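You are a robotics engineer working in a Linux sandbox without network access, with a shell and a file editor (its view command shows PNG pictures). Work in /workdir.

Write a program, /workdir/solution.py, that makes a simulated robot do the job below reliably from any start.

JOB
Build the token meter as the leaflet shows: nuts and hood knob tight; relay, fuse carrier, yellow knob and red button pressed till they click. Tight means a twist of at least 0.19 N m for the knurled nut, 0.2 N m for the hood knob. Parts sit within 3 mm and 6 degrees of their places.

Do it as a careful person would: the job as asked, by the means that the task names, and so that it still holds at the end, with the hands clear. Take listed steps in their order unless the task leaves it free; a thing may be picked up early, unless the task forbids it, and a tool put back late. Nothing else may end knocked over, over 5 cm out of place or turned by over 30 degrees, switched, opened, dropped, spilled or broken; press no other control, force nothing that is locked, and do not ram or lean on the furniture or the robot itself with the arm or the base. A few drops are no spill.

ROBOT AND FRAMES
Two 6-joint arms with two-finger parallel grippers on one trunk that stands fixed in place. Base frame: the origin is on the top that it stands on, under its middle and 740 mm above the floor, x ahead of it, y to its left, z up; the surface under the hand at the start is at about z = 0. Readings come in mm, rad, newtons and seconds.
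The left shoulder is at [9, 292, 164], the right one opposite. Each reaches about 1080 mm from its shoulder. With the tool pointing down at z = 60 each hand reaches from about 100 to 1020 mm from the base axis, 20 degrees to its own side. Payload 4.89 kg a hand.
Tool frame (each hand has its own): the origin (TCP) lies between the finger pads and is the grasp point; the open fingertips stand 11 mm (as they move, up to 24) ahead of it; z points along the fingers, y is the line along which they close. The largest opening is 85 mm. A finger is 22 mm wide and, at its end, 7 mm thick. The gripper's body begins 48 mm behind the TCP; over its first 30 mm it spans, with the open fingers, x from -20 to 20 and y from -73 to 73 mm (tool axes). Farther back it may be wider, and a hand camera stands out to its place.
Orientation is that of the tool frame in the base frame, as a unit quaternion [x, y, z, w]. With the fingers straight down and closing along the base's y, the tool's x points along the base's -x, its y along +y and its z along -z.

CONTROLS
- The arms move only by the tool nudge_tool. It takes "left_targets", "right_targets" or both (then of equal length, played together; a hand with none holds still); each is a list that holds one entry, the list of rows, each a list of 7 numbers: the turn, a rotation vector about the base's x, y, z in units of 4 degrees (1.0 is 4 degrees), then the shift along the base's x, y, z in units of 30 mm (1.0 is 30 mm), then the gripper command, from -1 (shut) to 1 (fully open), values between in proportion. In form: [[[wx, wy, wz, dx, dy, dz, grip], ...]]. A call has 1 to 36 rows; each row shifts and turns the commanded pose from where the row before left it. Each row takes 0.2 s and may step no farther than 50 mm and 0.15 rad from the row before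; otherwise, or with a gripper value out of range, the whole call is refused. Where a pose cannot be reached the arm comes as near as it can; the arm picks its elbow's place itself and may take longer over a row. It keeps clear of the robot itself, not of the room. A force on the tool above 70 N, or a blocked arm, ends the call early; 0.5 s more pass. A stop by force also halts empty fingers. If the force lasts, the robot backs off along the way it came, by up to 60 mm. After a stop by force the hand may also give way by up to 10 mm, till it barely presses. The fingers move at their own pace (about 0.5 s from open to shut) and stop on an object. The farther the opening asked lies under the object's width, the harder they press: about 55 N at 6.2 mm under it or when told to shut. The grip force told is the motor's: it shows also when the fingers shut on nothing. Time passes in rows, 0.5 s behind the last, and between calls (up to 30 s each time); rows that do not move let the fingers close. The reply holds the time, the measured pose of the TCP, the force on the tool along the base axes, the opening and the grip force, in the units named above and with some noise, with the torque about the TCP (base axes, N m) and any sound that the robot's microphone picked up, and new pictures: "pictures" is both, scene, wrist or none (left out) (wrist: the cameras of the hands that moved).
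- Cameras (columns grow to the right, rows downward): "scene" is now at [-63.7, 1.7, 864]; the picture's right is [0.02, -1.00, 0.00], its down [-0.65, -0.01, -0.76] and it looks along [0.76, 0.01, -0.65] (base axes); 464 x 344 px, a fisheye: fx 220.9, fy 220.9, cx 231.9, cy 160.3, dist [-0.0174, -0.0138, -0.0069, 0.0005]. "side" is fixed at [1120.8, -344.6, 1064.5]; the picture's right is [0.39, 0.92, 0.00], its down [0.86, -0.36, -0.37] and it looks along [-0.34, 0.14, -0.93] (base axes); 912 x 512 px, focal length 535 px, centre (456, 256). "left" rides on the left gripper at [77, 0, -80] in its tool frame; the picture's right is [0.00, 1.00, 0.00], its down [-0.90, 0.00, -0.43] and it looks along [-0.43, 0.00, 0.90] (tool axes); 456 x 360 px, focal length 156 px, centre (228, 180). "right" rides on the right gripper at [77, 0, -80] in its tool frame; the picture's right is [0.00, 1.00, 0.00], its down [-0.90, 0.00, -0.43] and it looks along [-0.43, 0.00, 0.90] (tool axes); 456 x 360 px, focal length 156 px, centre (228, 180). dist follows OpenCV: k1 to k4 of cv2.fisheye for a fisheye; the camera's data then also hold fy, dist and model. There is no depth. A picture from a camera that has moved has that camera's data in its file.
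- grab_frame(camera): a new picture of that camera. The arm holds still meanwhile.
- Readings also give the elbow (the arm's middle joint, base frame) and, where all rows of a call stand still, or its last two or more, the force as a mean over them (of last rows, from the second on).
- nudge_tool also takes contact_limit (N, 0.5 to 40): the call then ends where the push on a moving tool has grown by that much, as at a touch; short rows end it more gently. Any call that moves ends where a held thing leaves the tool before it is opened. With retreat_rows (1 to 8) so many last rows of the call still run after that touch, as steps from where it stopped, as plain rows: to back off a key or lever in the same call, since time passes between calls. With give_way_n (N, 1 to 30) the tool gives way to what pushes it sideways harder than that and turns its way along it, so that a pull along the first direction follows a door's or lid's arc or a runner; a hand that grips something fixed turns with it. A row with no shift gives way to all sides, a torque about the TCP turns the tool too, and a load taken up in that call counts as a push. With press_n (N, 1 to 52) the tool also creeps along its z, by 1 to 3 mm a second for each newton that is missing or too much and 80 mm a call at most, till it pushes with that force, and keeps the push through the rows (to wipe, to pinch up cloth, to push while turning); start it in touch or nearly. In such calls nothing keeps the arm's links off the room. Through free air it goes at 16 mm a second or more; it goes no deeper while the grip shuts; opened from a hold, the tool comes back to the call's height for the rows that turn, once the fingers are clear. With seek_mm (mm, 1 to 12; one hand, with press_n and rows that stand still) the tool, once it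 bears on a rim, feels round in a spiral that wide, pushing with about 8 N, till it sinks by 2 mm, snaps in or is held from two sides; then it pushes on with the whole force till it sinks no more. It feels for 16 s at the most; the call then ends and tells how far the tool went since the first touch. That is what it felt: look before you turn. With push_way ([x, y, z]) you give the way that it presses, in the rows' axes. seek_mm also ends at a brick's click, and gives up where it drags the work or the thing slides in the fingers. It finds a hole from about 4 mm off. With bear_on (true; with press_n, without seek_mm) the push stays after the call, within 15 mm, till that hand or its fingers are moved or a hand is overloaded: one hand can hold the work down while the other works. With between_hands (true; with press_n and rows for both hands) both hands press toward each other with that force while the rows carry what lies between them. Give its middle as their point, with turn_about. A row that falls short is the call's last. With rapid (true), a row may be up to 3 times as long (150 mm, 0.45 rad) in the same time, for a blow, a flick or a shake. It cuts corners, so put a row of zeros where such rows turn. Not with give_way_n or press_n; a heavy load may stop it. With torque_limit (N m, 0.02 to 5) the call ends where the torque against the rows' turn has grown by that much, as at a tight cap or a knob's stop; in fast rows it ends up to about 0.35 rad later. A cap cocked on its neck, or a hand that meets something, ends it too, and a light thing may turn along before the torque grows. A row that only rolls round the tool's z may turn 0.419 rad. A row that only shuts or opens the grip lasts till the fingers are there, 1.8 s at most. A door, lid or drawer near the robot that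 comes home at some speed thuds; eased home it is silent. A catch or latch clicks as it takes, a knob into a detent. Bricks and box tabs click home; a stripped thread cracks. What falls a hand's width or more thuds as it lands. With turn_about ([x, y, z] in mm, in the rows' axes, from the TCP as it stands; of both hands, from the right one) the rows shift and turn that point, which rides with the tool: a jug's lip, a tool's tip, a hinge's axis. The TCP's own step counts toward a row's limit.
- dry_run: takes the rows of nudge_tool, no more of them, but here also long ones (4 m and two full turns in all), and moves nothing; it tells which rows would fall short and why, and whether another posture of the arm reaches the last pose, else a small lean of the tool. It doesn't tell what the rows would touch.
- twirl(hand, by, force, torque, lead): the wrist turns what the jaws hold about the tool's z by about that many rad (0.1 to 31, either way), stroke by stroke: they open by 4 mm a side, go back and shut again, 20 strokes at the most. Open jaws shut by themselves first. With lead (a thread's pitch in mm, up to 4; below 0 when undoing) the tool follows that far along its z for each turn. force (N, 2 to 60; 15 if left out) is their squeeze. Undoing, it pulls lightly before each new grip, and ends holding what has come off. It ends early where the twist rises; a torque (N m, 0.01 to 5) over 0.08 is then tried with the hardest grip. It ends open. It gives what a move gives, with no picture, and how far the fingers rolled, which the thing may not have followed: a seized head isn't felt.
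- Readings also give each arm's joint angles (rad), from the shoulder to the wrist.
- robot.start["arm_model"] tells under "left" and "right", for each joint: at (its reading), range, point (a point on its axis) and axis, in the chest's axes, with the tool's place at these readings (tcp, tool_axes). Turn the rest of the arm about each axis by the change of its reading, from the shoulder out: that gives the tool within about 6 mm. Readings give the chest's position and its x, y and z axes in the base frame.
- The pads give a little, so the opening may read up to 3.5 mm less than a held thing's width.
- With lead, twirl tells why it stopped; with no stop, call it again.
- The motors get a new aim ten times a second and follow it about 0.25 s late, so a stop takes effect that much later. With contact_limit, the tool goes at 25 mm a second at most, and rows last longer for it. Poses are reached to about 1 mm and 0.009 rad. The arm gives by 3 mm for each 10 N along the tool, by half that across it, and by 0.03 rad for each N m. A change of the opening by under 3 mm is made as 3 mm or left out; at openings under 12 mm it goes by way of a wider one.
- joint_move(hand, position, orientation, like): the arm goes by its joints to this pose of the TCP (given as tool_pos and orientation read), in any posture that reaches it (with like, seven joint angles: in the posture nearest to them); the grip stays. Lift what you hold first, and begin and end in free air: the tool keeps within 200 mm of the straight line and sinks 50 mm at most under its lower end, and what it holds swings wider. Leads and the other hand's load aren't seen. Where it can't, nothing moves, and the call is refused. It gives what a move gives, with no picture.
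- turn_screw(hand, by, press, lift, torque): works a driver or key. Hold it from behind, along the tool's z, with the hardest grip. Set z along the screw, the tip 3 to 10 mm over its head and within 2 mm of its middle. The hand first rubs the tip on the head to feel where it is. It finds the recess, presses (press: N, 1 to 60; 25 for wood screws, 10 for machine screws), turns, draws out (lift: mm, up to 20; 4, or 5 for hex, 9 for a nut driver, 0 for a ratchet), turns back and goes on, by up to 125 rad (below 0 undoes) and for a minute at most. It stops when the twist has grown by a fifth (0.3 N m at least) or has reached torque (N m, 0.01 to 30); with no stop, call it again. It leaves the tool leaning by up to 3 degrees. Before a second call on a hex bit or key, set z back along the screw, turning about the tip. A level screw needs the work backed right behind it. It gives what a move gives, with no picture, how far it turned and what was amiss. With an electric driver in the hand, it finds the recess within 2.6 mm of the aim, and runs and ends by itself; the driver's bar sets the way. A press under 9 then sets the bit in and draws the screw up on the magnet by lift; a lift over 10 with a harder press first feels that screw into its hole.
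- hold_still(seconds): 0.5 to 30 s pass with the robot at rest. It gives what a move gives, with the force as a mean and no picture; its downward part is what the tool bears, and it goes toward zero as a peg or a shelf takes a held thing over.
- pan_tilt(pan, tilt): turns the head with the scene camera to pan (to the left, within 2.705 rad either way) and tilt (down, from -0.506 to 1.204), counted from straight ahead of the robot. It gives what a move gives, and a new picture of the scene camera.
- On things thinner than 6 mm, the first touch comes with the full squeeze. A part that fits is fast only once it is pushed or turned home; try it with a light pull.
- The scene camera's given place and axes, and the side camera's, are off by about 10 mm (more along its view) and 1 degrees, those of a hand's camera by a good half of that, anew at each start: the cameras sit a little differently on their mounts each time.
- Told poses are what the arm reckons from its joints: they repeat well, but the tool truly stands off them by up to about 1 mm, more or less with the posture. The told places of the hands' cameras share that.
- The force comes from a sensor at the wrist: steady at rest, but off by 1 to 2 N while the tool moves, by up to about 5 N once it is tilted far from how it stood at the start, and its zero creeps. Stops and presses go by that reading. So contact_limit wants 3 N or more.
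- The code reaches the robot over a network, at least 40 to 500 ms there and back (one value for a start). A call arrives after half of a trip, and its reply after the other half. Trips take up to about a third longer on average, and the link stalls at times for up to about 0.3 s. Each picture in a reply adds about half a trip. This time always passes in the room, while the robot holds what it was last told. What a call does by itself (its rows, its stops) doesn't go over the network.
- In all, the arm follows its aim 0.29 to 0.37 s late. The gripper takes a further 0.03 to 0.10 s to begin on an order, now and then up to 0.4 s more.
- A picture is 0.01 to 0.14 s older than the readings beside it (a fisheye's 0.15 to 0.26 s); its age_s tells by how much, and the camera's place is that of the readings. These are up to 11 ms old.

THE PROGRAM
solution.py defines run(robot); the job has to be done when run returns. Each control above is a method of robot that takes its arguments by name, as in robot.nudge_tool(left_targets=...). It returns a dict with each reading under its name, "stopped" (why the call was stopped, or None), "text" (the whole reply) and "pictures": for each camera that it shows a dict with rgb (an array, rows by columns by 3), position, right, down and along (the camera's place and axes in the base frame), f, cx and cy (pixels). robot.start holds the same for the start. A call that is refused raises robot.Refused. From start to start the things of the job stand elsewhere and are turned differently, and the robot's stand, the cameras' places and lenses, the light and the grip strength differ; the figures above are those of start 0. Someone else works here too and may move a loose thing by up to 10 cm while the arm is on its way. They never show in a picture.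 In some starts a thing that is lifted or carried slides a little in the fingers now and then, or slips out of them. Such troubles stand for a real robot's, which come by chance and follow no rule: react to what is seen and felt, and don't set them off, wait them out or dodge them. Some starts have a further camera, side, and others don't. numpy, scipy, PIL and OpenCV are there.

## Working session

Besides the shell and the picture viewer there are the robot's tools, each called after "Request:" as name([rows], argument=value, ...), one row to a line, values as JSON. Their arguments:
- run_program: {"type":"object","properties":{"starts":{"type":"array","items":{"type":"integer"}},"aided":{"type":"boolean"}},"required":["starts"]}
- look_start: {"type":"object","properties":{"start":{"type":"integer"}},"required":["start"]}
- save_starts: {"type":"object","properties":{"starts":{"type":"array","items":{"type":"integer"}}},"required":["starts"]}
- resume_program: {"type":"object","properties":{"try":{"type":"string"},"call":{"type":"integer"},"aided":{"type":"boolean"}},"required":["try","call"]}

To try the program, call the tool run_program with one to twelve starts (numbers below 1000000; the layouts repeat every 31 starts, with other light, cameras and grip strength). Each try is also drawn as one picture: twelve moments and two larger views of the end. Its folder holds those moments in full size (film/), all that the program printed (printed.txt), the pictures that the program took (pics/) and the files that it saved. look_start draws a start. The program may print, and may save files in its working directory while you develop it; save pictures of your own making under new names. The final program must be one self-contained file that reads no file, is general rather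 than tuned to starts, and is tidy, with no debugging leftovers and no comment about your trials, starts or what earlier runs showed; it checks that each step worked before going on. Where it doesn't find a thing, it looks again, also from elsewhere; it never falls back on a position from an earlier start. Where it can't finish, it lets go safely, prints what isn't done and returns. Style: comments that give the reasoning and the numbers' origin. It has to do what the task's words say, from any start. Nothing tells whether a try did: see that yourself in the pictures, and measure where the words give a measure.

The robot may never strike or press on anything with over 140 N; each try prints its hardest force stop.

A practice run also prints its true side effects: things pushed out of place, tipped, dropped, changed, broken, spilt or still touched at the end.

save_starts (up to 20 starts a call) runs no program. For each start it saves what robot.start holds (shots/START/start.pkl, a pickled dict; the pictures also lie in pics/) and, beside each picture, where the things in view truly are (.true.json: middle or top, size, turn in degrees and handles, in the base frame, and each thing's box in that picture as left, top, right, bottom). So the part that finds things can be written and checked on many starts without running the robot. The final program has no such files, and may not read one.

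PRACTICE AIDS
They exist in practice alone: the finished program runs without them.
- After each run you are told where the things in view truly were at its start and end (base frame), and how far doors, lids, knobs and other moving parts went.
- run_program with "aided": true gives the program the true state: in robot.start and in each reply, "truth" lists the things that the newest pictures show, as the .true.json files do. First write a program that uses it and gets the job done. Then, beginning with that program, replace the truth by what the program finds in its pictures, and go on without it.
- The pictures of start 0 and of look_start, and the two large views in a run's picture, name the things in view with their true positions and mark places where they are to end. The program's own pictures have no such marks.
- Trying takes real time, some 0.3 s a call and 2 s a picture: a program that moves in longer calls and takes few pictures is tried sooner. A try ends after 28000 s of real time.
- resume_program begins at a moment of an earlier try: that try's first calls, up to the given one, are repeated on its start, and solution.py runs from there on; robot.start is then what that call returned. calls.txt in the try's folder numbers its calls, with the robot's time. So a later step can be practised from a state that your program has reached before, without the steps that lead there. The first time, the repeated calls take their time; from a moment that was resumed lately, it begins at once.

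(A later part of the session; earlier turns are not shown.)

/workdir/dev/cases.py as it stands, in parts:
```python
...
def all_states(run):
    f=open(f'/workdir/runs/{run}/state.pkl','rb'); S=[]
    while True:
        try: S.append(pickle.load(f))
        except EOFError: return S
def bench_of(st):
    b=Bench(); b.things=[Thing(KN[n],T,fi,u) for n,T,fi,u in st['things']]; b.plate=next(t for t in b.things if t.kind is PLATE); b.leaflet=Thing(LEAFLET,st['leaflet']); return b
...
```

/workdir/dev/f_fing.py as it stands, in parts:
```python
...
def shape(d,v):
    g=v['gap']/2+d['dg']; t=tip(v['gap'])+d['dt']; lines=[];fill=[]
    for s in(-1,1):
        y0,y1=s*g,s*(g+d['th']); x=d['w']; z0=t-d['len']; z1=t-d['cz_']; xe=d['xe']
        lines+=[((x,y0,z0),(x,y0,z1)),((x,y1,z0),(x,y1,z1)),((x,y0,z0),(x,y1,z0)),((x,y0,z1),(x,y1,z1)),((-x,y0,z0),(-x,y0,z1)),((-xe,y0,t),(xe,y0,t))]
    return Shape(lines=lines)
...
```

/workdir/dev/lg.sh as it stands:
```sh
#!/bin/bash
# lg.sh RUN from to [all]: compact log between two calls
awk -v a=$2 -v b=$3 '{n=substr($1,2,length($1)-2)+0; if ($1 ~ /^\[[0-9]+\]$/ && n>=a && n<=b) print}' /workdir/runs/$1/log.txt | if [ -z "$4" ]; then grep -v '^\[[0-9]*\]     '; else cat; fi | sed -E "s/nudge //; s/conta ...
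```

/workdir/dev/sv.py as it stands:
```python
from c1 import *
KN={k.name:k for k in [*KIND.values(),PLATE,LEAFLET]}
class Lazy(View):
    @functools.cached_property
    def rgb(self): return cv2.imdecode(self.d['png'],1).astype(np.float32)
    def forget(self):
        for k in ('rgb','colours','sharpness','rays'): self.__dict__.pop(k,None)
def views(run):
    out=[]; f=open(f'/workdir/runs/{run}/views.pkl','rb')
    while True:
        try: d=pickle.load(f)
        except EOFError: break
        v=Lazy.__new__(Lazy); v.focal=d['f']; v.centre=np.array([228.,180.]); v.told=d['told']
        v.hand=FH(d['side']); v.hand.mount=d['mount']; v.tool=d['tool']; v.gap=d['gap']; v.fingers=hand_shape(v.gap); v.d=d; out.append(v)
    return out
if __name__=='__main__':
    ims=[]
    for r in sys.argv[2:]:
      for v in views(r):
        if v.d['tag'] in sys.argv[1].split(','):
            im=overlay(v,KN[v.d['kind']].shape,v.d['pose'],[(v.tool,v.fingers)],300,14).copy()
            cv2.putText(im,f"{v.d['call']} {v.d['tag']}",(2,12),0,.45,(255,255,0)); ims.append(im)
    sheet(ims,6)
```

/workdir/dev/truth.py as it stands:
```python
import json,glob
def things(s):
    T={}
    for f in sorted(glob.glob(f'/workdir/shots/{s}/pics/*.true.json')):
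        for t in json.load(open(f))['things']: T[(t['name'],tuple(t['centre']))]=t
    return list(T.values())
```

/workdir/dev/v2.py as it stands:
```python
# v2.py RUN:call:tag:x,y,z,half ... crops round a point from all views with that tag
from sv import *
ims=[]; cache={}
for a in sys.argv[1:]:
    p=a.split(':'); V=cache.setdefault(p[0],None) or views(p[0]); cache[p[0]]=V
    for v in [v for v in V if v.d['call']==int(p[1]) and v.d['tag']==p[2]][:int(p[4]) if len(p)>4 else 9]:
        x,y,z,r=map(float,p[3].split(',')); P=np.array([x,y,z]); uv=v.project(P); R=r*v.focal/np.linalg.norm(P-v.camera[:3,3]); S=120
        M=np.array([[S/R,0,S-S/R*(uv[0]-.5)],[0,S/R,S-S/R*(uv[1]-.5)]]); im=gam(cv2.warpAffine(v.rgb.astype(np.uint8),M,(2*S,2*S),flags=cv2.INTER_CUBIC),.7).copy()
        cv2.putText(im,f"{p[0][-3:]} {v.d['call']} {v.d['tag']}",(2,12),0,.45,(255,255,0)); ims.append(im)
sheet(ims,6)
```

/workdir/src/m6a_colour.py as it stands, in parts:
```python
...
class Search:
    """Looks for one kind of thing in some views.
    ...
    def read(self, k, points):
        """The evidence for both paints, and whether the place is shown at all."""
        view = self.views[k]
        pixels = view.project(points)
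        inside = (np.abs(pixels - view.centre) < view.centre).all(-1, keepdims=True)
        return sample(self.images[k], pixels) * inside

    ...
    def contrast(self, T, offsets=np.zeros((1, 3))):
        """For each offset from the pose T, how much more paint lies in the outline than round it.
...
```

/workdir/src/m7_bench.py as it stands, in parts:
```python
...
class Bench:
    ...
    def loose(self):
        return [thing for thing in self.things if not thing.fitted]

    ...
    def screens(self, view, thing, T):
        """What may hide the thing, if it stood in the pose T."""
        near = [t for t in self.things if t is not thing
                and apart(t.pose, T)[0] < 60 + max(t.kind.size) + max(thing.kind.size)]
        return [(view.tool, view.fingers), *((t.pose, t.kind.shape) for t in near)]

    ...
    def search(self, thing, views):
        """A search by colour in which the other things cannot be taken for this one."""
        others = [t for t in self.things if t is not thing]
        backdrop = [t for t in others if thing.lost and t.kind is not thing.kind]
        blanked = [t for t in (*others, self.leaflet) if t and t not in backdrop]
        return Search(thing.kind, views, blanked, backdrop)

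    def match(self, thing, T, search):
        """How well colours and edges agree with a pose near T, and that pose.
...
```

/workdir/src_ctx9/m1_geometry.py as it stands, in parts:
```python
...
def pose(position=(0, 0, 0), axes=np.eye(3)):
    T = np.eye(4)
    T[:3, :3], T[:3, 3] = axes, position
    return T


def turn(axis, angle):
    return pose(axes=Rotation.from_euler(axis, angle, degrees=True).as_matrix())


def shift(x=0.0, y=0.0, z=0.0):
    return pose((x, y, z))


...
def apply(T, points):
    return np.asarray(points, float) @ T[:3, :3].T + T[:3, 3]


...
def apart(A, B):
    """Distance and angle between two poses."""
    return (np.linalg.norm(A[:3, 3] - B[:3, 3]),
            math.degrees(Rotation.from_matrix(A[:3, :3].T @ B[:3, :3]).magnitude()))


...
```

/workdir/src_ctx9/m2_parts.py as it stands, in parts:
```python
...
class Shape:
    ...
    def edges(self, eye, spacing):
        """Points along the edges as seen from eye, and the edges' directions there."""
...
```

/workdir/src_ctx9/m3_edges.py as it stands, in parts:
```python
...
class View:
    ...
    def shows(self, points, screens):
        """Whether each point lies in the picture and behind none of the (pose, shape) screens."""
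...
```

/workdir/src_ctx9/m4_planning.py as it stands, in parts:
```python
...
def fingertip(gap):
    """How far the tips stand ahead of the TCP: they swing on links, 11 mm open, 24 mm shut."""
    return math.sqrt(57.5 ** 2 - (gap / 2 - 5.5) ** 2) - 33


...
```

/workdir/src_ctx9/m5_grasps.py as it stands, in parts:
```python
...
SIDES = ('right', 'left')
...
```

```bash
cd /workdir && for r in runs/023_*; do echo == $r $(tail -1 $r/log.txt | cut -c1-30); grep "recognise" $r/log.txt | awk '{for(i=1;i<=NF;i++) if ($i ~ /^-?[0-9.]+$/ && $(i+1) ~ /^\[/) {if ($i<1.0) print; break}}' | cut -c1-120; done
```

```text
== runs/023_start120 [963] nudge r 17 t 2708.7
== runs/023_start121 [699] nudge r 17 t 1829.1
== runs/023_start122 [787] nudge r 17 t 1894.0
== runs/023_start123 [1221] nudge r 18 t 4440.
[59] recognise transformer 0.95 [ 3.31 -3.47 -0.   -0.   -0.    1.29]
[1084] recognise hood 0.34 [ 2.01  3.91  0.61  0.   -0.   -1.03]
== runs/023_start124 [789] nudge r 18 t 2775.6
== runs/023_start125 [702] nudge r 18 t 1979.2
[547] recognise hood knob 0.98 [-0.02 -0.55 -0.    0.    0.    0.  ]
== runs/023_start126 [887] nudge r 18 t 2272.6
== runs/023_start127 [708] nudge r 17 t 1855.0
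== runs/023_start128 [838] nudge r 18 t 2357.5
[417] recognise knurled nut 0.61 [ 2.79 -1.2   0.11  0.   -0.    0.  ]
== runs/023_start129 [1159] nudge r 19 t 4187.
[73] recognise cash cup -0.04 [ 0.01  0.5   0.23 -0.   -0.    0.9 ]
[458] recognise knurled nut 0.44 [ 2.13  1.32 -0.01  0.   -0.    0.  ]
== runs/023_start130 [1246] nudge r 18 t 3725.
[174] recognise relay 0.8 [-2.05 -0.88  0.   -0.   -0.    5.03]
[599] recognise knurled nut 0.51 [ 0.34  3.79 -0.    0.   -0.    0.  ]
[823] recognise red button 0.72 [-0.    0.88  4.   -0.05 -0.   -0.  ]
[852] recognise red button 0.81 [-2.01  1.44 -0.    0.    0.    0.  ]
== runs/023_start131 [775] nudge r 17 t 2316.3
```

```bash
cd /workdir && cat dev/c1.py | head -20; cat dev/lib.py | head -30; cat build.py; cat > dev/nb.py <<'E'
# neighbour check: scores of the other loose things in 'high' views, as believed and as if moved
from cases import *
rng=np.random.default_rng(0)
for run in sys.argv[1:]:
    S=[s for s in all_states(run) if s['what']=='step']; V=[v for v in views(run) if v.d['tag']=='high']
    for st in S:
        v=next((v for v in V if v.d['call']>st['calls']),None)
        if v is None or v.d['call']>st['calls']+8: continue
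        b=bench_of(st)
        for th in b.loose():
            if th.lost or np.abs(th.pose-v.d['pose']).max()<1e-6: continue
            d=apart(th.pose,v.d['pose'])[0]
            if d>330: continue
            def meas(T):
                pts=apply(T,th.kind.shape.edges(np.zeros(3),5)[0])
                sh=v.shows(pts,b.screens(v,th,T)).mean()
                if sh<0.3: return sh,0,0,0
                t0=time.time(); s=b.search(th,[v]); c0=Search(th.kind,[v]).contrast(T)[0]; sc,T2=b.match(th,T,s)
                return sh,c0,sc,time.time()-t0
            m=meas(th.pose)
            a=rng.uniform(0,6.28); r=rng.uniform(30,100)
            T=shift(r*math.cos(a),r*math.sin(a))@shift(*th.pose[:3,3])@turn('z',rng.uniform(-20,20))@pose(axes=th.pose[:3,:3])
            m2=meas(T)
            print(run[-3:],v.d['call'],th.kind.name.replace(' ','_'),f'{d:.0f} {apart(v.camera,th.pose)[0]:.0f}',*[f'{x:.2f}' for x in m],'|',*[f'{x:.2f}' for x in m2[:3]],flush=True)
        v.forget()
E
export OMP_NUM_THREADS=1 OPENBLAS_NUM_THREADS=1; cd dev; (python3 nb.py 023_start12{0,1,2,3,4,5} > /tmp/nb1.txt 2>&1 &  python3 nb.py 023_start12{6,7,8,9} 023_start13{0,1} > /tmp/nb2.txt 2>&1; wait); wc -l /tmp/nb?.txt; head -30 /tmp/nb1.txt
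```

```text
from lib import *
from crops import sheet,gam
class FH:
    def __init__(s,side): s.side=side; s.mount=np.eye(4)
def mkview(h,d):
    h.reply={'pictures':{h.side:d}}; h.tool=d['tool']; h.gap=d['gap']; return View(h)
def load(s):
    L=pickle.load(open(f'/workdir/runs/011_start{s}/log.pkl','rb')); H={k:FH(k) for k in SIDES}
    return H,{k:mkview(H[d['side']],d) for k,d in L.items()}
def six(T): return np.r_[T[:3,3],Rotation.from_matrix(T[:3,:3]).as_rotvec(degrees=True)]
def overlay(view,shape,T,screens=(),size=450,pad=10,g=0.7):
    P,uv,n=view.edge_points(shape,T,screens)
    if len(uv)==0: return np.zeros((size,size,3),np.uint8)
    off,st=edge_offsets(view.rgb,uv,n,1.5)
    lo=np.maximum(uv.min(0)-pad,0).astype(int);hi=np.minimum(uv.max(0)+pad,(456,360)).astype(int); s=size/max(hi-lo)
    im=gam(cv2.resize(view.rgb[lo[1]:hi[1],lo[0]:hi[0]].astype(np.uint8),None,fx=s,fy=s,interpolation=cv2.INTER_CUBIC),g).copy()
    for p,o,g in zip(uv,off,st):
        q=((p-lo)*s*16-8).astype(int)
        cv2.circle(im,tuple(q.tolist()),14,(255,0,255) if g<.25 else (0,255,0) if abs(o)<0.6 else (255,0,0),-1,cv2.LINE_AA,4)
    return im[:size,:size]
import glob,pickle,time,sys
sys.path.insert(0,'/workdir/dev')
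for f in sorted(glob.glob('/workdir/src/m*.py')): exec(compile(open(f).read(),f,'exec'))
from truth import things
np.set_printoptions(precision=2,suppress=True,linewidth=170)
KIND={'cash cup':CUP,'fuse carrier':FUSE,'gauge rail':RAIL,'hood knob':HOOD_KNOB,'knurled nut':NUT,'meter hood':HOOD,'minutes knob':MINUTES_KNOB,'relay':RELAY,'return button':BUTTON,'round magnet':MAGNET,'timer board':BOARD,'token track':TRACK,'track cover':COVER,'transformer':TRANSFORMER}
PL=pickle.load(open('/workdir/dev/plates.pkl','rb'))
def true_world(s):
    s%=31; out=[];leaf=None
    for t in things(s):
        x,y,z=t['centre']
        if 'leaflet' in t['name']: leaf=flat(x,y,t['yaw']-90); continue
        k=KIND[t['name']]; T=flat(x,y,t['yaw'])
        if t['tilt']: T=T@resting(k,turn('y',-90))
        out.append(Thing(k,T))
    plate=flat(785,min((-150,-200,-250),key=lambda y:abs(y-PL[s][1])),90)
    return out,plate,leaf
def six(T): return np.r_[T[:3,3],Rotation.from_matrix(T[:3,:3]).as_rotvec(degrees=True)]
VERBOSE=[False]; DETAIL=[]
def note(*a):
    if VERBOSE[0]: print(*[round(float(x),2) if isinstance(x,(float,np.floating)) else x for x in a])
def keep(*a,**k): pass
def dump(*a,**k): pass
import glob,sys,re
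mode=sys.argv[1]
src=''.join(open(f).read() for f in sorted(glob.glob('/workdir/src/m*.py')))
if mode=='final':
    src=''.join(l for l in src.splitlines(True) if not l.rstrip().endswith('#D'))
else:
    src+=open('/workdir/dev/hooks.py').read()
    for f in sys.argv[2:]: src+='\n'+open('/workdir/dev/'+f).read()
compile(src,'solution.py','exec')
open('/workdir/solution.py','w').write(src)
print(len(src.splitlines()),'lines')
  294 /tmp/nb1.txt
  296 /tmp/nb2.txt
  590 total
120 28 cash_cup 86 293 1.00 0.58 1.63 0.11 | 0.97 -0.10 -0.22
120 28 timer_board 169 281 0.26 0.00 0.00 0.00 | 1.00 -0.03 -0.03
120 28 track_cover 319 422 0.77 0.30 1.40 0.03 | 0.47 -0.01 0.43
120 28 yellow_knob 90 267 1.00 0.47 1.87 0.02 | 1.00 0.00 0.00
120 28 fuse_carrier 175 295 1.00 0.35 1.67 0.02 | 1.00 -0.08 -0.10
120 28 gauge_rail 114 288 1.00 0.43 1.52 0.03 | 1.00 -0.00 0.00
120 28 relay 312 347 0.00 0.00 0.00 0.00 | 0.00 0.00 0.00
120 84 cash_cup 184 343 0.79 0.46 1.43 0.11 | 0.48 -0.11 -0.03
120 84 token_track 223 331 0.42 0.29 1.22 0.03 | 0.02 0.00 0.00
120 84 yellow_knob 86 290 1.00 0.47 1.74 0.02 | 1.00 0.00 0.00
120 84 fuse_carrier 168 316 1.00 0.37 1.67 0.02 | 1.00 -0.00 -0.00
120 84 gauge_rail 144 318 1.00 0.30 1.29 0.03 | 1.00 -0.00 -0.00
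120 84 relay 147 282 0.63 0.38 1.38 0.02 | 0.00 0.00 0.00
120 100 cash_cup 303 430 1.00 0.48 1.49 0.11 | 0.96 -0.06 -0.05
120 100 token_track 222 344 1.00 0.47 1.75 0.03 | 1.00 -0.14 -0.21
120 100 yellow_knob 233 374 1.00 0.43 1.61 0.02 | 0.67 -0.11 -0.16
120 100 fuse_carrier 292 408 0.97 0.32 1.34 0.02 | 0.00 0.00 0.00
120 100 gauge_rail 250 390 1.00 0.30 1.06 0.02 | 1.00 -0.01 -0.04
120 206 cash_cup 249 379 1.00 0.56 1.54 0.10 | 0.98 0.04 0.12
120 206 token_track 220 325 0.00 0.00 0.00 0.00 | 0.00 0.00 0.00
120 206 yellow_knob 124 300 1.00 0.52 1.80 0.02 | 1.00 0.00 0.00
120 206 gauge_rail 247 372 1.00 0.34 1.28 0.02 | 1.00 -0.00 0.03
120 342 yellow_knob 268 405 0.27 0.00 0.00 0.00 | 0.00 0.00 0.00
120 360 track_cover 101 310 1.00 0.22 1.42 0.11 | 1.00 -0.00 0.06
120 360 hood_knob 282 390 1.00 0.48 1.62 0.02 | 0.00 0.00 0.00
120 360 knurled_nut 117 337 1.00 0.25 1.01 0.02 | 1.00 0.00 0.00
120 360 knurled_nut 89 270 1.00 0.34 1.46 0.02 | 1.00 -0.00 0.06
120 360 gauge_rail 320 424 1.00 0.37 1.56 0.02 | 0.00 0.00 0.00
120 360 red_button 258 419 1.00 0.28 0.99 0.02 | 1.00 -0.00 -0.00
120 399 cash_cup 56 298 1.00 0.54 1.67 0.11 | 1.00 0.04 0.13
```

```bash
cd /workdir && cat > /tmp/an.py <<'E'
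import numpy as np,collections
R=[l.replace('|','').split() for f in ('/tmp/nb1.txt','/tmp/nb2.txt') for l in open(f)]
by=collections.defaultdict(list)
for r in R: by[r[2]].append([float(x) for x in r[3:]])
for k,a in by.items():
    a=np.array(a); t=a[a[:,2]>0.5]; m=a[a[:,6]>0.5]
    print(f'{k:14s} n{len(t):3d} true c0 {np.quantile(t[:,3],[0,.1,.5]).round(2)} match {np.quantile(t[:,4],[0,.1,.5]).round(2)}  moved c0 {np.quantile(m[:,7],[.5,.9,1]).round(2)} match {np.quantile(m[:,8],[.5,.9,1]).round(2)}')
for r in R:
    if float(r[5])>.5 and float(r[7])<0.85: print(r)
E
python3 /tmp/an.py
```

```text
cash_cup       n 57 true c0 [-0.05  0.35  0.47] match [-0.04  1.29  1.49]  moved c0 [-0.04  0.06  0.12] match [0.   0.36 0.67]
timer_board    n  6 true c0 [0.3  0.32 0.42] match [1.33 1.4  1.56]  moved c0 [-0.06 -0.02 -0.01] match [-0.06 -0.01  0.  ]
track_cover    n 36 true c0 [0.11 0.21 0.28] match [0.97 1.18 1.41]  moved c0 [-0.02  0.05  0.13] match [0.06 0.41 0.77]
yellow_knob    n 66 true c0 [0.   0.38 0.47] match [0.7  1.61 1.76]  moved c0 [0.   0.   0.07] match [0.   0.25 0.66]
fuse_carrier   n 23 true c0 [0.3  0.33 0.39] match [1.34 1.43 1.66]  moved c0 [0.   0.   0.02] match [0.   0.23 0.72]
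gauge_rail     n 37 true c0 [0.3  0.34 0.4 ] match [1.06 1.36 1.59]  moved c0 [-0.    0.01  0.05] match [0.02 0.26 0.67]
relay          n 17 true c0 [0.2  0.23 0.33] match [1.08 1.21 1.45]  moved c0 [-0.01  0.01  0.02] match [0.02 0.14 0.25]
token_track    n 32 true c0 [0.23 0.45 0.56] match [1.29 1.66 2.01]  moved c0 [-0.02  0.13  0.25] match [0.   0.43 0.81]
hood_knob      n 32 true c0 [0.32 0.35 0.48] match [1.24 1.59 1.74]  moved c0 [-0.    0.04  0.19] match [0.02 0.27 0.51]
knurled_nut    n 56 true c0 [0.   0.27 0.38] match [0.61 1.34 1.62]  moved c0 [0.   0.   0.05] match [0.01 0.12 0.38]
red_button     n 56 true c0 [0.2  0.29 0.36] match [0.64 1.14 1.44]  moved c0 [0.   0.02 0.17] match [0.01 0.32 0.61]
hood           n 17 true c0 [0.12 0.4  0.58] match [0.28 1.9  2.09]  moved c0 [0.18 0.33 0.35] match [0.49 0.71 1.16]
magnet         n 27 true c0 [0.28 0.31 0.44] match [1.3  1.35 1.6 ]  moved c0 [0.   0.   0.05] match [0.   0.2  0.55]
['120', '490', 'red_button', '141', '421', '1.00', '0.20', '0.64', '0.02', '1.00', '0.00', '0.12']
['123', '962', 'hood', '236', '343', '0.59', '0.12', '0.28', '0.11', '0.74', '0.35', '0.76']
['128', '385', 'knurled_nut', '274', '406', '1.00', '0.00', '0.61', '0.02', '1.00', '0.00', '0.01']
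['128', '417', 'knurled_nut', '133', '355', '1.00', '0.00', '0.61', '0.03', '1.00', '0.00', '0.13']
['129', '73', 'cash_cup', '119', '294', '1.00', '-0.05', '-0.04', '0.10', '1.00', '0.06', '0.53']
['129', '73', 'yellow_knob', '289', '411', '1.00', '0.00', '0.70', '0.02', '1.00', '0.00', '0.13']
```

```bash
cd /workdir && grep hood /tmp/nb1.txt | grep "^123" | grep -v knob; cat runs/023_start130/printed.txt; dev/lg.sh 023_start130 270 440 | grep -v "lead\|meter\|trace" | cut -c1-190; dev/lg.sh 023_start130 326 334 all | cut -c1-200
```

```text
123 449 hood 187 328 0.95 0.65 2.22 0.12 | 0.90 0.20 0.68
123 503 hood 278 325 0.24 0.00 0.00 0.00 | 0.12 0.00 0.00
123 594 hood 278 365 0.23 0.00 0.00 0.00 | 0.28 0.00 0.00
123 962 hood 236 343 0.59 0.12 0.28 0.11 | 0.74 0.35 0.76
transformer: the part slipped out of the right hand
fuse carrier: the fuse carrier does not click
fuse carrier: the fingers met something over the fuse carrier
fuse carrier: the fingers met something over the fuse carrier
fuse carrier: the fingers met something over the fuse carrier
fuse carrier: the fingers met something over the fuse carrier
red button: the part slipped out of the left hand
hood: the part slipped out of the left hand
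red button: the red button does not go into its seat
The token meter is built.
[276] tip pressed [0.28 0.25 3.56] False
[277] TROUBLE the fuse carrier does not click
[291] identify fuse carrier 1.82 [ 829.11 -157.49 10.56 1.75 -1.84 -89.42] [ 0. 0. -1.]
[291] plan fuse carrier right 2 12.0 False 10 [ 827.91 -157.47 40.53 -126.78 125.53 -2.59] [ 910. -280. 30. 90. -155.88 -0. ]
[292] close [ 0.07 -0.06 -0.17 -0.03 -0.69 -0.14] 0.61
[294] above [-0.04 0.1 0.24 0.31 0.43 0.01] 0.71
[302] set down 2.15
[312] identify fuse carrier 1.76 [ 913.98 -282.79 1.31 0. -0. -119.64] [ 0. 0. -1.]
[312] plan fuse carrier right 45 24.0 False 10.0 [ 913.98 -282.79 31.31 -90.49 155.6 -0. ] [ 812.5 -412.99 6. -90.73 -52.38 -90.73]
[313] resync (8.135930599446771, 0.13408196140862555)
[313] close [-1.89 1.82 1.31 -0. 0. 0.44] 0.86
[315] above [-0.02 -0.14 0.02 0. -0. 0.29] 0.74
[324] set down 2.5
[327] recognise fuse carrier 1.37 [ 0. 3.1 -3.73 0.07 -0. -0. ]
[327] plan fuse carrier right 38 24.0 False 10.0 [ 813.32 -417.77 6. -90.68 -52.43 -90.68] [ 910. -280. 0. -0. -0. -120.]
[328] close [ 0.01 -0.04 -1.68 -0.2 -0. 0. ] 0.84
[330] above [ 0.12 -0.07 -0.08 0.2 0. 0. ] 0.88
[333] TROUBLE the fingers met something over the fuse carrier
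[347] identify fuse carrier 1.95 [ 819.84 -404.81 1.21 -1.16 1.8 60.25] [-1. 0. 0.]
[347] plan fuse carrier right 40 24.0 False 10.0 [ 812.5 -417.64 7.74 -48.02 82.6 46.21] [ 910. -280. 0. 0. 0. 60.]
[348] close [ 1.78 -0.88 -1.48 0.25 -2.04 0.1 ] 0.83
[350] above [-0.01 0.15 0.04 -0.05 0. -0. ] 0.88
[354] TROUBLE the fingers met something over the fuse carrier
[368] identify fuse carrier 1.97 [ 820.12 -404.8 1.57 -1.57 1.6 60.22] [1. 0. 0.]
[368] plan fuse carrier right 2 24.0 False 10.0 [ 812.73 -417.6 8.11 -92.37 -54.14 -89.56] [ 917.5 -267.01 6. 46.72 -80.93 46.72]
[369] close [-2.09 0.22 0.86 0.68 2.08 0.52] 0.69
[371] above [-0.04 -0.17 -0.18 -0.19 -0. 0. ] 0.86
[381] set down 0.47
[384] recognise fuse carrier 1.76 [-0. -5.59 5.7 0.67 -0. 0. ]
[384] plan fuse carrier right 38 24.0 False 10.0 [ 919.49 -274.74 6. 47.24 -80.72 47.24] [ 910. -280. 0. -0. -0. -120.]
[385] close [ 0.04 2.39 -1.42 -0.51 -0. -0. ] 0.9
[387] above [ 0.08 -0.03 -0.05 0.14 -0. -0. ] 0.95
[392] TROUBLE the fingers met something over the fuse carrier
[401] resync (8.248966832667763, 0.19850818081259833)
[406] identify fuse carrier 1.87 [ 910.1 -288.2 2.03 1.45 1.09 -119.09] [-1. 0. 0.]
[406] plan fuse carrier right 39 24.0 False 10.0 [ 917.33 -275.24 8.42 91.44 53.94 -89.24] [ 910. -280. 0. 0. 0. 60.]
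[407] close [ 2.45 -0.56 -3.1 0.02 -1.49 0.17] 0.78
[409] above [-0.01 -0.21 0. 0.16 0. -0. ] 0.87
[412] TROUBLE the fingers met something over the fuse carrier
[426] identify fuse carrier 2.02 [ 910.74 -287.39 1.69 1.5 -1.65 -119.58] [-1. 0. 0.]
[426] plan fuse carrier right 2 24.0 False 10.0 [ 917.96 -274.29 7.78 91.2 51.2 -88.94] [ 917.5 -267.01 6. 90.73 52.38 -90.73]
[427] close [ 1.77 -0.11 -0.15 0.59 -0.4 -1.8 ] 0.77
[429] above [-0.1 0.01 0.1 -0.25 0. 0. ] 0.76
[437] set down 0.32
[440] recognise fuse carrier 1.74 [ 0. 3.42 -0.59 -0.73 0. 0. ]
[440] plan fuse carrier right 45 24.0 False 10.0 [ 920.76 -268.21 6. 90.22 52.86 -90.22] [ 910. -280. 0. 0. 0. 60.]
[326] r 14 t 1059.4 [814.4, -411.5, 95.4] F [1.0, -1.0, 1.1] gap 31.7 0.1 
[327] r 15 {pic} t 1063.2 [858.6, -413.7, 179.8] F [0.1, -1.2, 0.6] gap 85.1 0.1 
[327] recognise fuse carrier 1.37 [ 0. 3.1 -3.73 0.07 -0. -0. ]
[327] plan fuse carrier right 38 24.0 False 10.0 [ 813.32 -417.77 6. -90.68 -52.43 -90.68] [ 910. -280. 0. -0. -0. -120.]
[328] r 23 {pic} t 1069.0 [819.3, -411.7, 104.3] F [-1.4, -0.9, 1.2] gap 85.1 0.0 
[328] close [ 0.01 -0.04 -1.68 -0.2 -0. 0. ] 0.84
[329] r 2 t 1070.5 [819.3, -411.8, 104.3] F [-1.1, -0.9, 1.5] gap 54.5 0.0 
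[330] r 4 {pic} t 1072.1 [828.5, -395.6, 65.0] F [-1.6, -0.7, 1.9] gap 54.5 0.1 
[330] above [ 0.12 -0.07 -0.08 0.2 0. 0. ] 0.88
[331] r 1 t 1073.9 [828.5, -395.6, 65.3] F [-1.2, -0.7, 1.3] gap 34.3 0.1 
[332] r 1 t 1074.9 [826.7, -394.5, 65.1] F [-1.2, -0.4, 1.4] gap 34.3 0.0 
[333] r 20 {'cl': 5} t 1079.9 [826.9, -394.5, 28.3] F [-2.0, -1.0, 2.0] gap 34.3 0.0 TOUCH 
[333] TROUBLE the fingers met something over the fuse carrier
[334] r 10 {'cl': 15} t 1082.7 [826.6, -394.6, 78.1] F [-1.6, -0.7, 0.7] gap 34.3 0.1 
```

```bash
cd /workdir && sed -n 1,230p src/m2_parts.py | grep -n "Kind(\|Step(" | cut -c1-150; sed -n '/^class Thing/,$p' src/m2_parts.py
```

```text
93:    return Kind(name, (paint, paint), size, Shape([box(0, 0, x, y, 1.2, z)], lines=lines),
99:    return Kind(name, (paint, paint), (width, width, 18), Shape(rods=[(0, 0, width / 2, 0, 18)]),
110:PLATE = Kind('back plate', ('grey', 'grey'), (248, 158, 8), Shape(
124:TRANSFORMER = Kind('transformer', ('black', 'yellow'), (36, 30, 32), Shape(
127:BOARD = Kind('timer board', ('green', 'black'), (80, 44, 26), Shape(
136:TRACK = Kind('token track', ('white', 'white'), (100, 42, 24), Shape(
144:RAIL = Kind('gauge rail', ('brass', 'brass'), (36, 12, 11), Shape(
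147:COVER = Kind('track cover', ('orange', 'veiled'), (100, 42, 18), Shape(
152:NUT = Kind('knurled nut', ('black', 'brass'), (24.8, 24.8, 15), Shape(
155:CUP = Kind('cash cup', ('green', 'green'), (80, 44, 40), Shape(
159:HOOD = Kind('hood', ('beige', 'grey'), (244, 154, 81), Shape(
171:LEAFLET = Kind('leaflet', ('grey', 'grey'), (198, 420, 265), Shape(
215:    Step(TRANSFORMER, shift(-90, -42, 8), 8),
216:    Step(BOARD, shift(-70, 40, 16), 8),
217:    Step(RELAY, shift(-45, -42, 8), 9, 10.5, 'click'),
218:    Step(FUSE, shift(-8, -42, 8), 9, 10.5, 'click'),
219:    Step(TRACK, shift(55, 38, 8), 41),
220:    Step(MAGNET, shift(12, 9, 5), 7, base=TRACK),
221:    Step(RAIL, shift(-7, -12, 12), 8, base=TRACK),
222:    Step(COVER, shift(55, 38, 32), 17),
223:    Step(NUT, shift(*STUDS[0], 36), 12, 8, 'screw'),
224:    Step(NUT, shift(*STUDS[1], 36), 12, 8, 'screw'),
225:    Step(CUP, shift(62, -42, 8), 5, 2),
226:    Step(HOOD, shift(0, 0, 8), 20),
227:    Step(HOOD_KNOB, shift(*POST, 69), 13, 7.6, 'screw'),
228:    Step(BUTTON, shift(*ROD, 71), 13, 9.5, 'click'),
229:    Step(MINUTES_KNOB, shift(*SHAFT, 71), 13, 9.5, 'click'),
class Thing:
    kind: Kind
    pose: np.ndarray
    fitted: bool = False
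    lost: bool = False   # it may lie any way up, somewhere near that pose

    def solids(self, spare=0):
        board = [(shift(z=spare) @ self.pose @ LEAFLET_BOARD, [box(-1, 0, 6, 424, 0, 298)])]
        return [(self.pose, self.kind.bulk), *(board if self.kind is LEAFLET else [])]

    def middle(self):
        return apply(self.pose, (0, 0, self.kind.size[2] / 2))


@dataclasses.dataclass
class Step:
    """A part and its place in the frame of its base.

    The part is clear of its seat when it is entry above that place. Lowered gently, it has found
    the seat if it comes nearer than engaged; on the seat's rim it stops at least 2 mm higher.
    """
    kind: Kind
    place: np.ndarray
    entry: float
    engaged: float = 2.5
    finish: str = 'set'
    base: Kind = PLATE


# The leaflet's order. The magnet goes before the rail, which would leave the fingers no room.
STEPS = [
    Step(TRANSFORMER, shift(-90, -42, 8), 8),
    Step(BOARD, shift(-70, 40, 16), 8),
    Step(RELAY, shift(-45, -42, 8), 9, 10.5, 'click'),
    Step(FUSE, shift(-8, -42, 8), 9, 10.5, 'click'),
    Step(TRACK, shift(55, 38, 8), 41),
    Step(MAGNET, shift(12, 9, 5), 7, base=TRACK),
    Step(RAIL, shift(-7, -12, 12), 8, base=TRACK),
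    Step(COVER, shift(55, 38, 32), 17),
    Step(NUT, shift(*STUDS[0], 36), 12, 8, 'screw'),
    Step(NUT, shift(*STUDS[1], 36), 12, 8, 'screw'),
    Step(CUP, shift(62, -42, 8), 5, 2),
    Step(HOOD, shift(0, 0, 8), 20),
    Step(HOOD_KNOB, shift(*POST, 69), 13, 7.6, 'screw'),
    Step(BUTTON, shift(*ROD, 71), 13, 9.5, 'click'),
    Step(MINUTES_KNOB, shift(*SHAFT, 71), 13, 9.5, 'click'),
]
```

```bash
cd /workdir && for c in 354 392 412 445 446 447; do dev/lg.sh 023_start130 $((c-2)) $c all | grep " r " | cut -c1-200; echo; done; grep -A16 "^\[333\]" runs/023_start130/text.txt | cut -c1-400; python3 dev/v2.py 023_start130:330:above:820,-405,6,90 023_start130:387:above:912,-285,6,90 023_start130:406:inspect:912,-285,6,110:3
```

```text
[352] r 1 t 1175.6 [826.9, -395.3, 66.2] F [-1.6, -0.8, 1.0] gap 34.0 0.0 
[353] r 1 t 1176.6 [826.6, -394.5, 65.3] F [-1.4, -0.8, 0.9] gap 34.0 0.0 
[354] r 20 {'cl': 5} t 1181.6 [827.0, -394.9, 28.3] F [-1.9, -1.0, 2.0] gap 34.0 0.0 TOUCH 

[390] r 1 t 1329.8 [904.2, -298.1, 65.6] F [1.1, -1.2, 1.3] gap 34.0 0.1 
[391] r 1 t 1330.8 [902.9, -296.9, 65.6] F [0.6, -1.2, 1.2] gap 34.0 0.0 
[392] r 20 {'cl': 5} t 1336.0 [903.3, -296.7, 28.1] F [0.8, -1.1, 2.0] gap 34.0 0.0 TOUCH 

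[410] r 1 t 1434.8 [906.1, -295.3, 66.6] F [1.0, -1.2, 1.3] gap 34.3 0.1 
[411] r 1 t 1435.8 [904.4, -296.7, 65.7] F [1.1, -0.7, 1.4] gap 34.3 0.1 
[412] r 20 {'cl': 5} t 1441.1 [904.4, -296.5, 27.9] F [1.2, -1.1, 2.7] gap 34.3 0.4 TOUCH 

[443] r 4 {pic} t 1573.5 [905.2, -291.6, 63.6] F [0.7, -0.9, 2.0] gap 54.5 0.0 
[444] r 1 t 1575.3 [905.2, -291.7, 63.6] F [0.7, -1.0, 1.6] gap 34.3 0.0 
[445] r 1 t 1576.3 [904.2, -291.3, 64.7] F [0.7, -0.9, 1.8] gap 34.3 0.0 

[444] r 1 t 1575.3 [905.2, -291.7, 63.6] F [0.7, -1.0, 1.6] gap 34.3 0.0 
[445] r 1 t 1576.3 [904.2, -291.3, 64.7] F [0.7, -0.9, 1.8] gap 34.3 0.0 
[446] r 21 {'cl': 5} t 1581.4 [904.7, -291.6, 27.1] F [-0.1, -0.5, 5.6] gap 34.3 0.1 

[445] r 1 t 1576.3 [904.2, -291.3, 64.7] F [0.7, -0.9, 1.8] gap 34.3 0.0 
[446] r 21 {'cl': 5} t 1581.4 [904.7, -291.6, 27.1] F [-0.1, -0.5, 5.6] gap 34.3 0.1 
[447] r 2 {pic} t 1582.8 [905.1, -292.4, 27.6] F [1.8, -1.7, 6.8] gap 24.1 52.8 

[333] nudge_tool {'contact_limit': 5} time_s: 1079.9
left_tool_pos: [499.2, 449.8, 380.0]
left_orientation: [0.001, 1.0, 0.001, 0.001]
left_ft_force: [0.0, -0.9, -0.3]
left_moment: [0.12, 0.0, -0.01]
left_finger_gap: 84.8
left_grip_force: 0.0
left_joint angles: [-0.377, -0.169, 0.0, 1.641, 1.475, 1.573, -0.379]
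left_elbow: [-4.1, 387.2, 583.0]
right_tool_pos: [826.9, -394.5, 28.3]
right_orientation: [0.818, 0.472, -0.283, 0.166]
right_ft_force: [-2.0, -1.0, 2.0]
right_moment: [0.22, -0.27, 0.13]
right_finger_gap: 34.3
right_grip_force: 0.0
right_joint angles: [0.026, 1.082, 0.0, 0.766, 1.461, 2.129, 2.232]
right_elbow: [435.0, -403.1, 364.0]
```

```bash
cd /workdir && cat > dev/tch.py <<'E'
from lib import *
import re
def calls(run):
    txt=open(f'/workdir/runs/{run}/text.txt').read(); out=[]
    for m in re.finditer(r'^\[(\d+)\] (\w+) (\{.*?\}) (.*?)(?=^\[\d+\] |\Z)',txt,re.S|re.M):
        d=dict(n=int(m[1]),opt=m[3],txt=m[4])
        for k,v in re.findall(r'^(\w+): (\[.*\]|[-\d.]+)$',m[4],re.M):
            try: d[k]=np.array(eval(v))
            except Exception: pass
        out.append(d)
    return out
if __name__=='__main__':
  for run in sys.argv[1:]:
    run=run.split('/')[-1]
    C=calls(run)
    for a,b in zip(C,C[1:]):
        if b['opt']!="{'contact_limit': 5}": continue
        s=max(SIDES,key=lambda s:np.linalg.norm(a[s+'_tool_pos']-b[s+'_tool_pos']))
        if b[s+'_grip_force']>10: continue
        T=pose(b[s+'_tool_pos'],Rotation.from_quat(b[s+'_orientation']).as_matrix()); gap=b[s+'_finger_gap']; t=fingertip(gap)
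        cut=apply(T,[(x,y,z) for y in (-gap/2-7,gap/2+7) for x,z in ((8,t),(-8,t),(11,t-3),(-11,t-3))])[:,2].min()
        full=apply(T,[(x,y,t) for y in (-gap/2-7,gap/2+7) for x in (11,-11)])[:,2].min()
        if cut>8: continue
        lean=math.degrees(math.asin(T[2,0])); df=(b[s+'_ft_force']-a[s+'_ft_force'])[2]
        print(run[-3:],b['n'],s[0],f'lean {lean:.0f} gap {gap:.0f} cut {cut:.1f} full {full:.1f} dF {df:.1f}','TOUCH' if 'asked' in b['txt'] else '',T[:2,3].round())
E
cd dev; python3 tch.py ../runs/02[0-3]_* > /tmp/tch.txt; wc -l /tmp/tch.txt; awk '($5>15||$5<-15)' /tmp/tch.txt | sort -k13,13n | awk '$13>1.2 || /TOUCH/' ; echo; awk '($5>25||$5<-25)' /tmp/tch.txt | awk '$13<=1.2 && !/TOUCH/' | sort -k9,9n | head -40; echo; awk '($5<=15&&$5>=-15)' /tmp/tch.txt | sort -k9,9n | head -20
```

```text
454 /tmp/tch.txt
130 333 r lean -38 gap 34 cut 4.9 full 3.1 dF 0.6 TOUCH [ 827. -394.]
130 392 r lean -38 gap 34 cut 4.8 full 2.9 dF 0.8 TOUCH [ 903. -297.]
130 354 r lean -38 gap 34 cut 4.8 full 2.9 dF 1.1 TOUCH [ 827. -395.]
103 120 r lean 45 gap 36 cut 2.8 full 0.7 dF 1.3  [ 710. -390.]
104 86 r lean 45 gap 36 cut 2.9 full 0.8 dF 1.3  [ 763. -355.]
113 757 r lean -38 gap 35 cut 2.0 full 0.1 dF 1.3  [ 904. -118.]
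125 125 r lean 45 gap 34 cut 2.9 full 0.7 dF 1.3  [ 856. -516.]
125 86 r lean 45 gap 36 cut 2.4 full 0.3 dF 1.3  [ 837. -436.]
130 1143 l lean 45 gap 28 cut 2.1 full -0.0 dF 1.3  [568. 115.]
130 412 r lean -38 gap 34 cut 4.6 full 2.8 dF 1.3 TOUCH [ 904. -296.]
103 226 r lean 45 gap 22 cut 5.2 full 3.1 dF 1.4  [ 782. -351.]
116 764 r lean 45 gap 35 cut 2.5 full 0.4 dF 1.4  [ 900. -374.]
112 152 r lean 45 gap 36 cut 1.8 full -0.3 dF 1.6  [ 902. -422.]
118 169 r lean 45 gap 24 cut 1.9 full -0.3 dF 1.9  [ 666. -297.]
123 224 r lean 45 gap 34 cut 2.7 full 0.6 dF 2.5  [ 806. -662.]
130 223 r lean 45 gap 34 cut 3.0 full 0.9 dF 2.7  [ 672. -296.]
130 844 r lean 45 gap 28 cut 3.3 full 1.2 dF 2.9  [ 665. -210.]
130 1127 r lean 52 gap 28 cut 2.8 full 1.0 dF 3.2  [ 668. -274.]
130 167 r lean 45 gap 36 cut 3.8 full 1.6 dF 3.6  [ 883. -384.]
130 446 r lean 45 gap 34 cut 4.9 full 2.8 dF 3.8  [ 905. -292.]
130 816 r lean -40 gap 28 cut 3.7 full 1.8 dF 3.9  [635. 111.]

106 305 r lean -38 gap 22 cut 1.3 full -0.6 dF 0.3  [ 876. -419.]
111 575 r lean -38 gap 22 cut 1.8 full -0.1 dF 0.8  [ 670. -114.]
118 132 r lean 45 gap 24 cut 1.8 full -0.4 dF 1.2  [ 795. -507.]
118 155 r lean -38 gap 24 cut 1.8 full -0.0 dF 0.4  [ 789. -540.]
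128 116 r lean 45 gap 36 cut 1.8 full -0.3 dF 0.8  [ 754. -406.]
107 161 r lean 45 gap 34 cut 1.9 full -0.2 dF -0.2  [ 715. -526.]
115 704 l lean 45 gap 35 cut 1.9 full -0.2 dF 0.8  [787.  16.]
118 27 r lean 45 gap 35 cut 1.9 full -0.2 dF -0.6  [ 697. -566.]
127 70 r lean 45 gap 36 cut 1.9 full -0.2 dF 0.5  [ 666. -337.]
115 556 r lean -38 gap 35 cut 2.0 full 0.2 dF -0.5  [ 643. -176.]
118 118 r lean -38 gap 24 cut 2.0 full 0.2 dF 0.3  [ 905. -254.]
118 61 r lean 45 gap 34 cut 2.0 full -0.1 dF -0.1  [ 683. -574.]
124 121 r lean -38 gap 34 cut 2.0 full 0.1 dF -0.4  [ 836. -392.]
127 189 r lean -38 gap 34 cut 2.0 full 0.1 dF -0.5  [ 880. -328.]
131 105 r lean 45 gap 36 cut 2.0 full -0.1 dF 1.2  [ 810. -383.]
106 232 r lean 45 gap 34 cut 2.1 full -0.0 dF -0.1  [ 876. -423.]
111 645 r lean 45 gap 22 cut 2.1 full -0.0 dF 0.4  [ 674. -328.]
113 343 r lean -38 gap 34 cut 2.1 full 0.3 dF 0.4  [ 772. -365.]
115 176 r lean 45 gap 35 cut 2.1 full -0.0 dF 0.6  [ 644. -388.]
118 41 r lean 45 gap 34 cut 2.1 full 0.0 dF 0.7  [ 686. -583.]
121 108 r lean -38 gap 36 cut 2.1 full 0.3 dF 0.9  [ 667. -334.]
124 82 r lean 45 gap 36 cut 2.1 full 0.0 dF 0.6  [ 900. -296.]
131 168 r lean 45 gap 36 cut 2.1 full 0.0 dF -0.3  [ 637. -291.]
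118 85 r lean 45 gap 34 cut 2.2 full 0.1 dF 1.2  [ 679. -579.]
120 212 r lean 45 gap 34 cut 2.2 full 0.0 dF -0.5  [ 833. -615.]
122 109 r lean 45 gap 36 cut 2.2 full 0.1 dF 1.1  [ 717. -446.]
127 136 r lean 45 gap 36 cut 2.2 full 0.1 dF 0.8  [ 670. -325.]
129 226 r lean 45 gap 34 cut 2.2 full 0.1 dF -0.4  [ 649. -384.]
129 99 r lean -38 gap 36 cut 2.2 full 0.4 dF 0.7  [ 886. -496.]
108 124 r lean 45 gap 34 cut 2.3 full 0.1 dF 0.2  [ 954. -260.]
110 65 r lean 45 gap 36 cut 2.3 full 0.2 dF 0.8  [ 763. -327.]
111 511 r lean 45 gap 34 cut 2.3 full 0.1 dF 0.9  [617. -21.]
114 323 r lean 45 gap 34 cut 2.3 full 0.2 dF -0.3  [ 647. -268.]
114 379 r lean 45 gap 22 cut 2.3 full 0.2 dF 0.3  [ 902. -387.]
114 400 r lean 45 gap 34 cut 2.3 full 0.2 dF 0.5  [ 962. -395.]
115 215 r lean 45 gap 22 cut 2.3 full 0.2 dF 0.7  [ 666. -204.]
117 98 r lean 45 gap 34 cut 2.3 full 0.2 dF 0.3  [ 600. -578.]
121 168 r lean 45 gap 34 cut 2.3 full 0.2 dF 0.1  [ 670. -324.]
126 221 r lean 45 gap 34 cut 2.3 full 0.2 dF 0.5  [ 674. -354.]
106 138 r lean 45 gap 36 cut 2.4 full 0.3 dF 0.2  [ 662. -507.]

106 409 r lean 0 gap 22 cut 1.1 full 1.1 dF 0.4  [ 911. -278.]
104 337 r lean 0 gap 22 cut 1.6 full 1.6 dF 1.0  [ 920. -375.]
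108 340 r lean -0 gap 22 cut 1.6 full 1.6 dF 0.6  [ 845. -324.]
103 345 r lean 0 gap 22 cut 1.7 full 1.7 dF 0.0  [ 720. -341.]
105 316 r lean -0 gap 22 cut 1.7 full 1.7 dF 0.5  [ 913. -244.]
124 292 r lean 0 gap 22 cut 1.7 full 1.7 dF -0.3  [646. -96.]
129 379 r lean -15 gap 22 cut 1.7 full 1.0 dF 0.1  [920. -88.]
111 999 r lean 0 gap 22 cut 1.8 full 1.8 dF 0.3  [ 659. -238.]
129 395 r lean -0 gap 22 cut 1.8 full 1.8 dF 0.2  [851. -76.]
108 357 r lean -0 gap 22 cut 1.9 full 1.9 dF 0.2  [ 840. -331.]
112 612 r lean -0 gap 22 cut 1.9 full 1.9 dF 0.7  [ 902. -496.]
131 340 r lean -0 gap 22 cut 1.9 full 1.9 dF 0.5  [ 672. -130.]
108 845 r lean 0 gap 22 cut 2.0 full 2.0 dF -0.5  [ 668. -195.]
113 529 r lean 0 gap 22 cut 2.0 full 1.9 dF 0.4  [ 911. -188.]
114 789 r lean -0 gap 22 cut 2.0 full 2.0 dF 0.0  [ 911. -274.]
124 269 r lean 0 gap 22 cut 2.0 full 2.0 dF -0.1  [ 667. -102.]
125 211 r lean 0 gap 22 cut 2.0 full 2.0 dF 0.7  [ 802. -447.]
108 832 r lean 0 gap 22 cut 2.1 full 2.1 dF 0.1  [ 833. -340.]
113 567 r lean -0 gap 22 cut 2.1 full 2.1 dF 0.1  [ 906. -192.]
121 266 r lean -0 gap 22 cut 2.1 full 2.0 dF 1.2  [ 889. -327.]
```

```bash
cd /workdir && head -c 700 runs/023_start129/calls.txt; echo; cat runs/023_start129/printed.txt; grep -c resync runs/023_*/log.txt; grep -h resync runs/023_*/log.txt | awk '{gsub(/[(,]/,"",$3); if ($3>7) print}' | head -40
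```

```text
1 1.4 s nudge_tool
2 5.5 s nudge_tool
3 12.3 s nudge_tool
4 14.9 s nudge_tool
5 17.4 s nudge_tool
6 20.8 s nudge_tool
7 43.5 s nudge_tool
8 45.5 s nudge_tool
9 48.5 s nudge_tool
10 51.1 s nudge_tool
11 53.2 s nudge_tool
12 56.6 s nudge_tool
13 59.0 s nudge_tool
14 92.8 s nudge_tool
15 96.8 s nudge_tool
16 101.0 s nudge_tool
17 108.2 s nudge_tool
18 116.2 s nudge_tool
19 118.1 s nudge_tool
20 125.1 s nudge_tool
21 131.2 s nudge_tool
22 132.6 s nudge_tool
23 135.3 s nudge_tool
24 137.0 s nudge_tool
25 137.9 s nudge_tool
26 138.9 s nudge_tool
27 139.8 s nudge_tool
28 144.8 s nudge_tool
29 146.1 s nudge_tool
30 148.5 s nudge_tool
31 154.1 s nudge_tool
32 155.3 s nudge_tool
33 156.3 s nudge_tool

relay: the relay does not click
fuse carrier: the fuse carrier does not click
hood knob: the part slipped out of the right hand
hood knob: the part slipped out of the left hand
hood knob: the hood knob was not found
hood knob: the hood knob was not found
hood knob: the hood knob was not found
hood knob: the hood knob was not found
hood knob: the hood knob was not found
hood knob: the hood knob was not found
Stopped: the hood knob could not be fitted. Not fitted: hood knob, red button, yellow knob
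runs/023_start120/log.txt:6
runs/023_start121/log.txt:5
runs/023_start122/log.txt:3
runs/023_start123/log.txt:11
runs/023_start124/log.txt:5
runs/023_start125/log.txt:4
runs/023_start126/log.txt:3
runs/023_start127/log.txt:3
runs/023_start128/log.txt:3
runs/023_start129/log.txt:10
runs/023_start130/log.txt:9
runs/023_start131/log.txt:5
[38] resync np.float648.604219003693027) 0.27612906638993734)
[359] resync np.float648.106791678282239) 0.5359251129129821)
[501] resync np.float6496.93886544265402) 34.33953042713509)
[594] resync np.float646.237430998250671) 40.18150870768983)
[669] resync np.float640.8979880778074752) 39.23177981407588)
[879] resync np.float641.5188573138139747) 50.18891170018076)
[149] resync np.float648.050199462654945) 0.2800165379127555)
[383] resync np.float640.6378781996336225) 46.44263206695942)
[386] resync np.float640.6275391275344658) 99.14355563747141)
[465] resync np.float641.8732055878549956) 50.93142991263706)
[643] resync np.float644.616683511672742) 49.86561329300828)
[387] resync np.float647.213515876620606) 56.74721069297661)
[483] resync np.float641.5472018387885467) 47.74065097599073)
[653] resync np.float641.315513476461461) 46.948092506067155)
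[31] resync np.float6421.40850429726975) 0.4064283045771192)
[320] resync np.float649.473474651050116) 123.82234853826795)
[581] resync np.float644.988846857256838) 45.17663979067798)
[660] resync np.float648.127115109311562) 0.916712916000863)
[714] resync np.float648.368476810059349) 2.560799245669571)
[772] resync np.float648.383049811180486) 0.26374078499546233)
[829] resync np.float649.03436574515118) 0.30010747401914767)
[909] resync np.float640.9695297951548112) 38.72422280127591)
[1022] resync np.float649.148600946151426) 0.8861127082538811)
[1053] resync np.float64104.56903718164669) 2.7136439558148373)
[1167] resync np.float641.1088051492604936) 52.47526000350051)
[271] resync np.float646.198588040793591) 0.43065251160630685)
[399] resync np.float643.4250204289207438) 42.21657268934264)
[467] resync np.float640.6586839286693693) 44.58972437419754)
[614] resync np.float648.134345422788538) 0.3438255670294608)
[735] resync np.float642.678498686955207) 45.722528466755286)
[71] resync np.float648.100002987622753) 0.2362830726969145)
[332] resync np.float643.8439396937091623) 51.36894656258646)
[418] resync np.float641.411993131517173) 32.32088744320245)
[610] resync np.float644.042620728945986) 41.78425493298404)
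[568] resync np.float646.335039183011469) 53.68756194687303)
[657] resync np.float641.6869897017984963) 41.20870454942542)
[837] resync np.float642.6989114912730567) 46.14588830891189)
[415] resync np.float643.985595868778099) 46.49367342304991)
[501] resync np.float641.5312117994464287) 41.49617263756083)
[653] resync np.float643.9985295717911438) 41.61044073254721)
```

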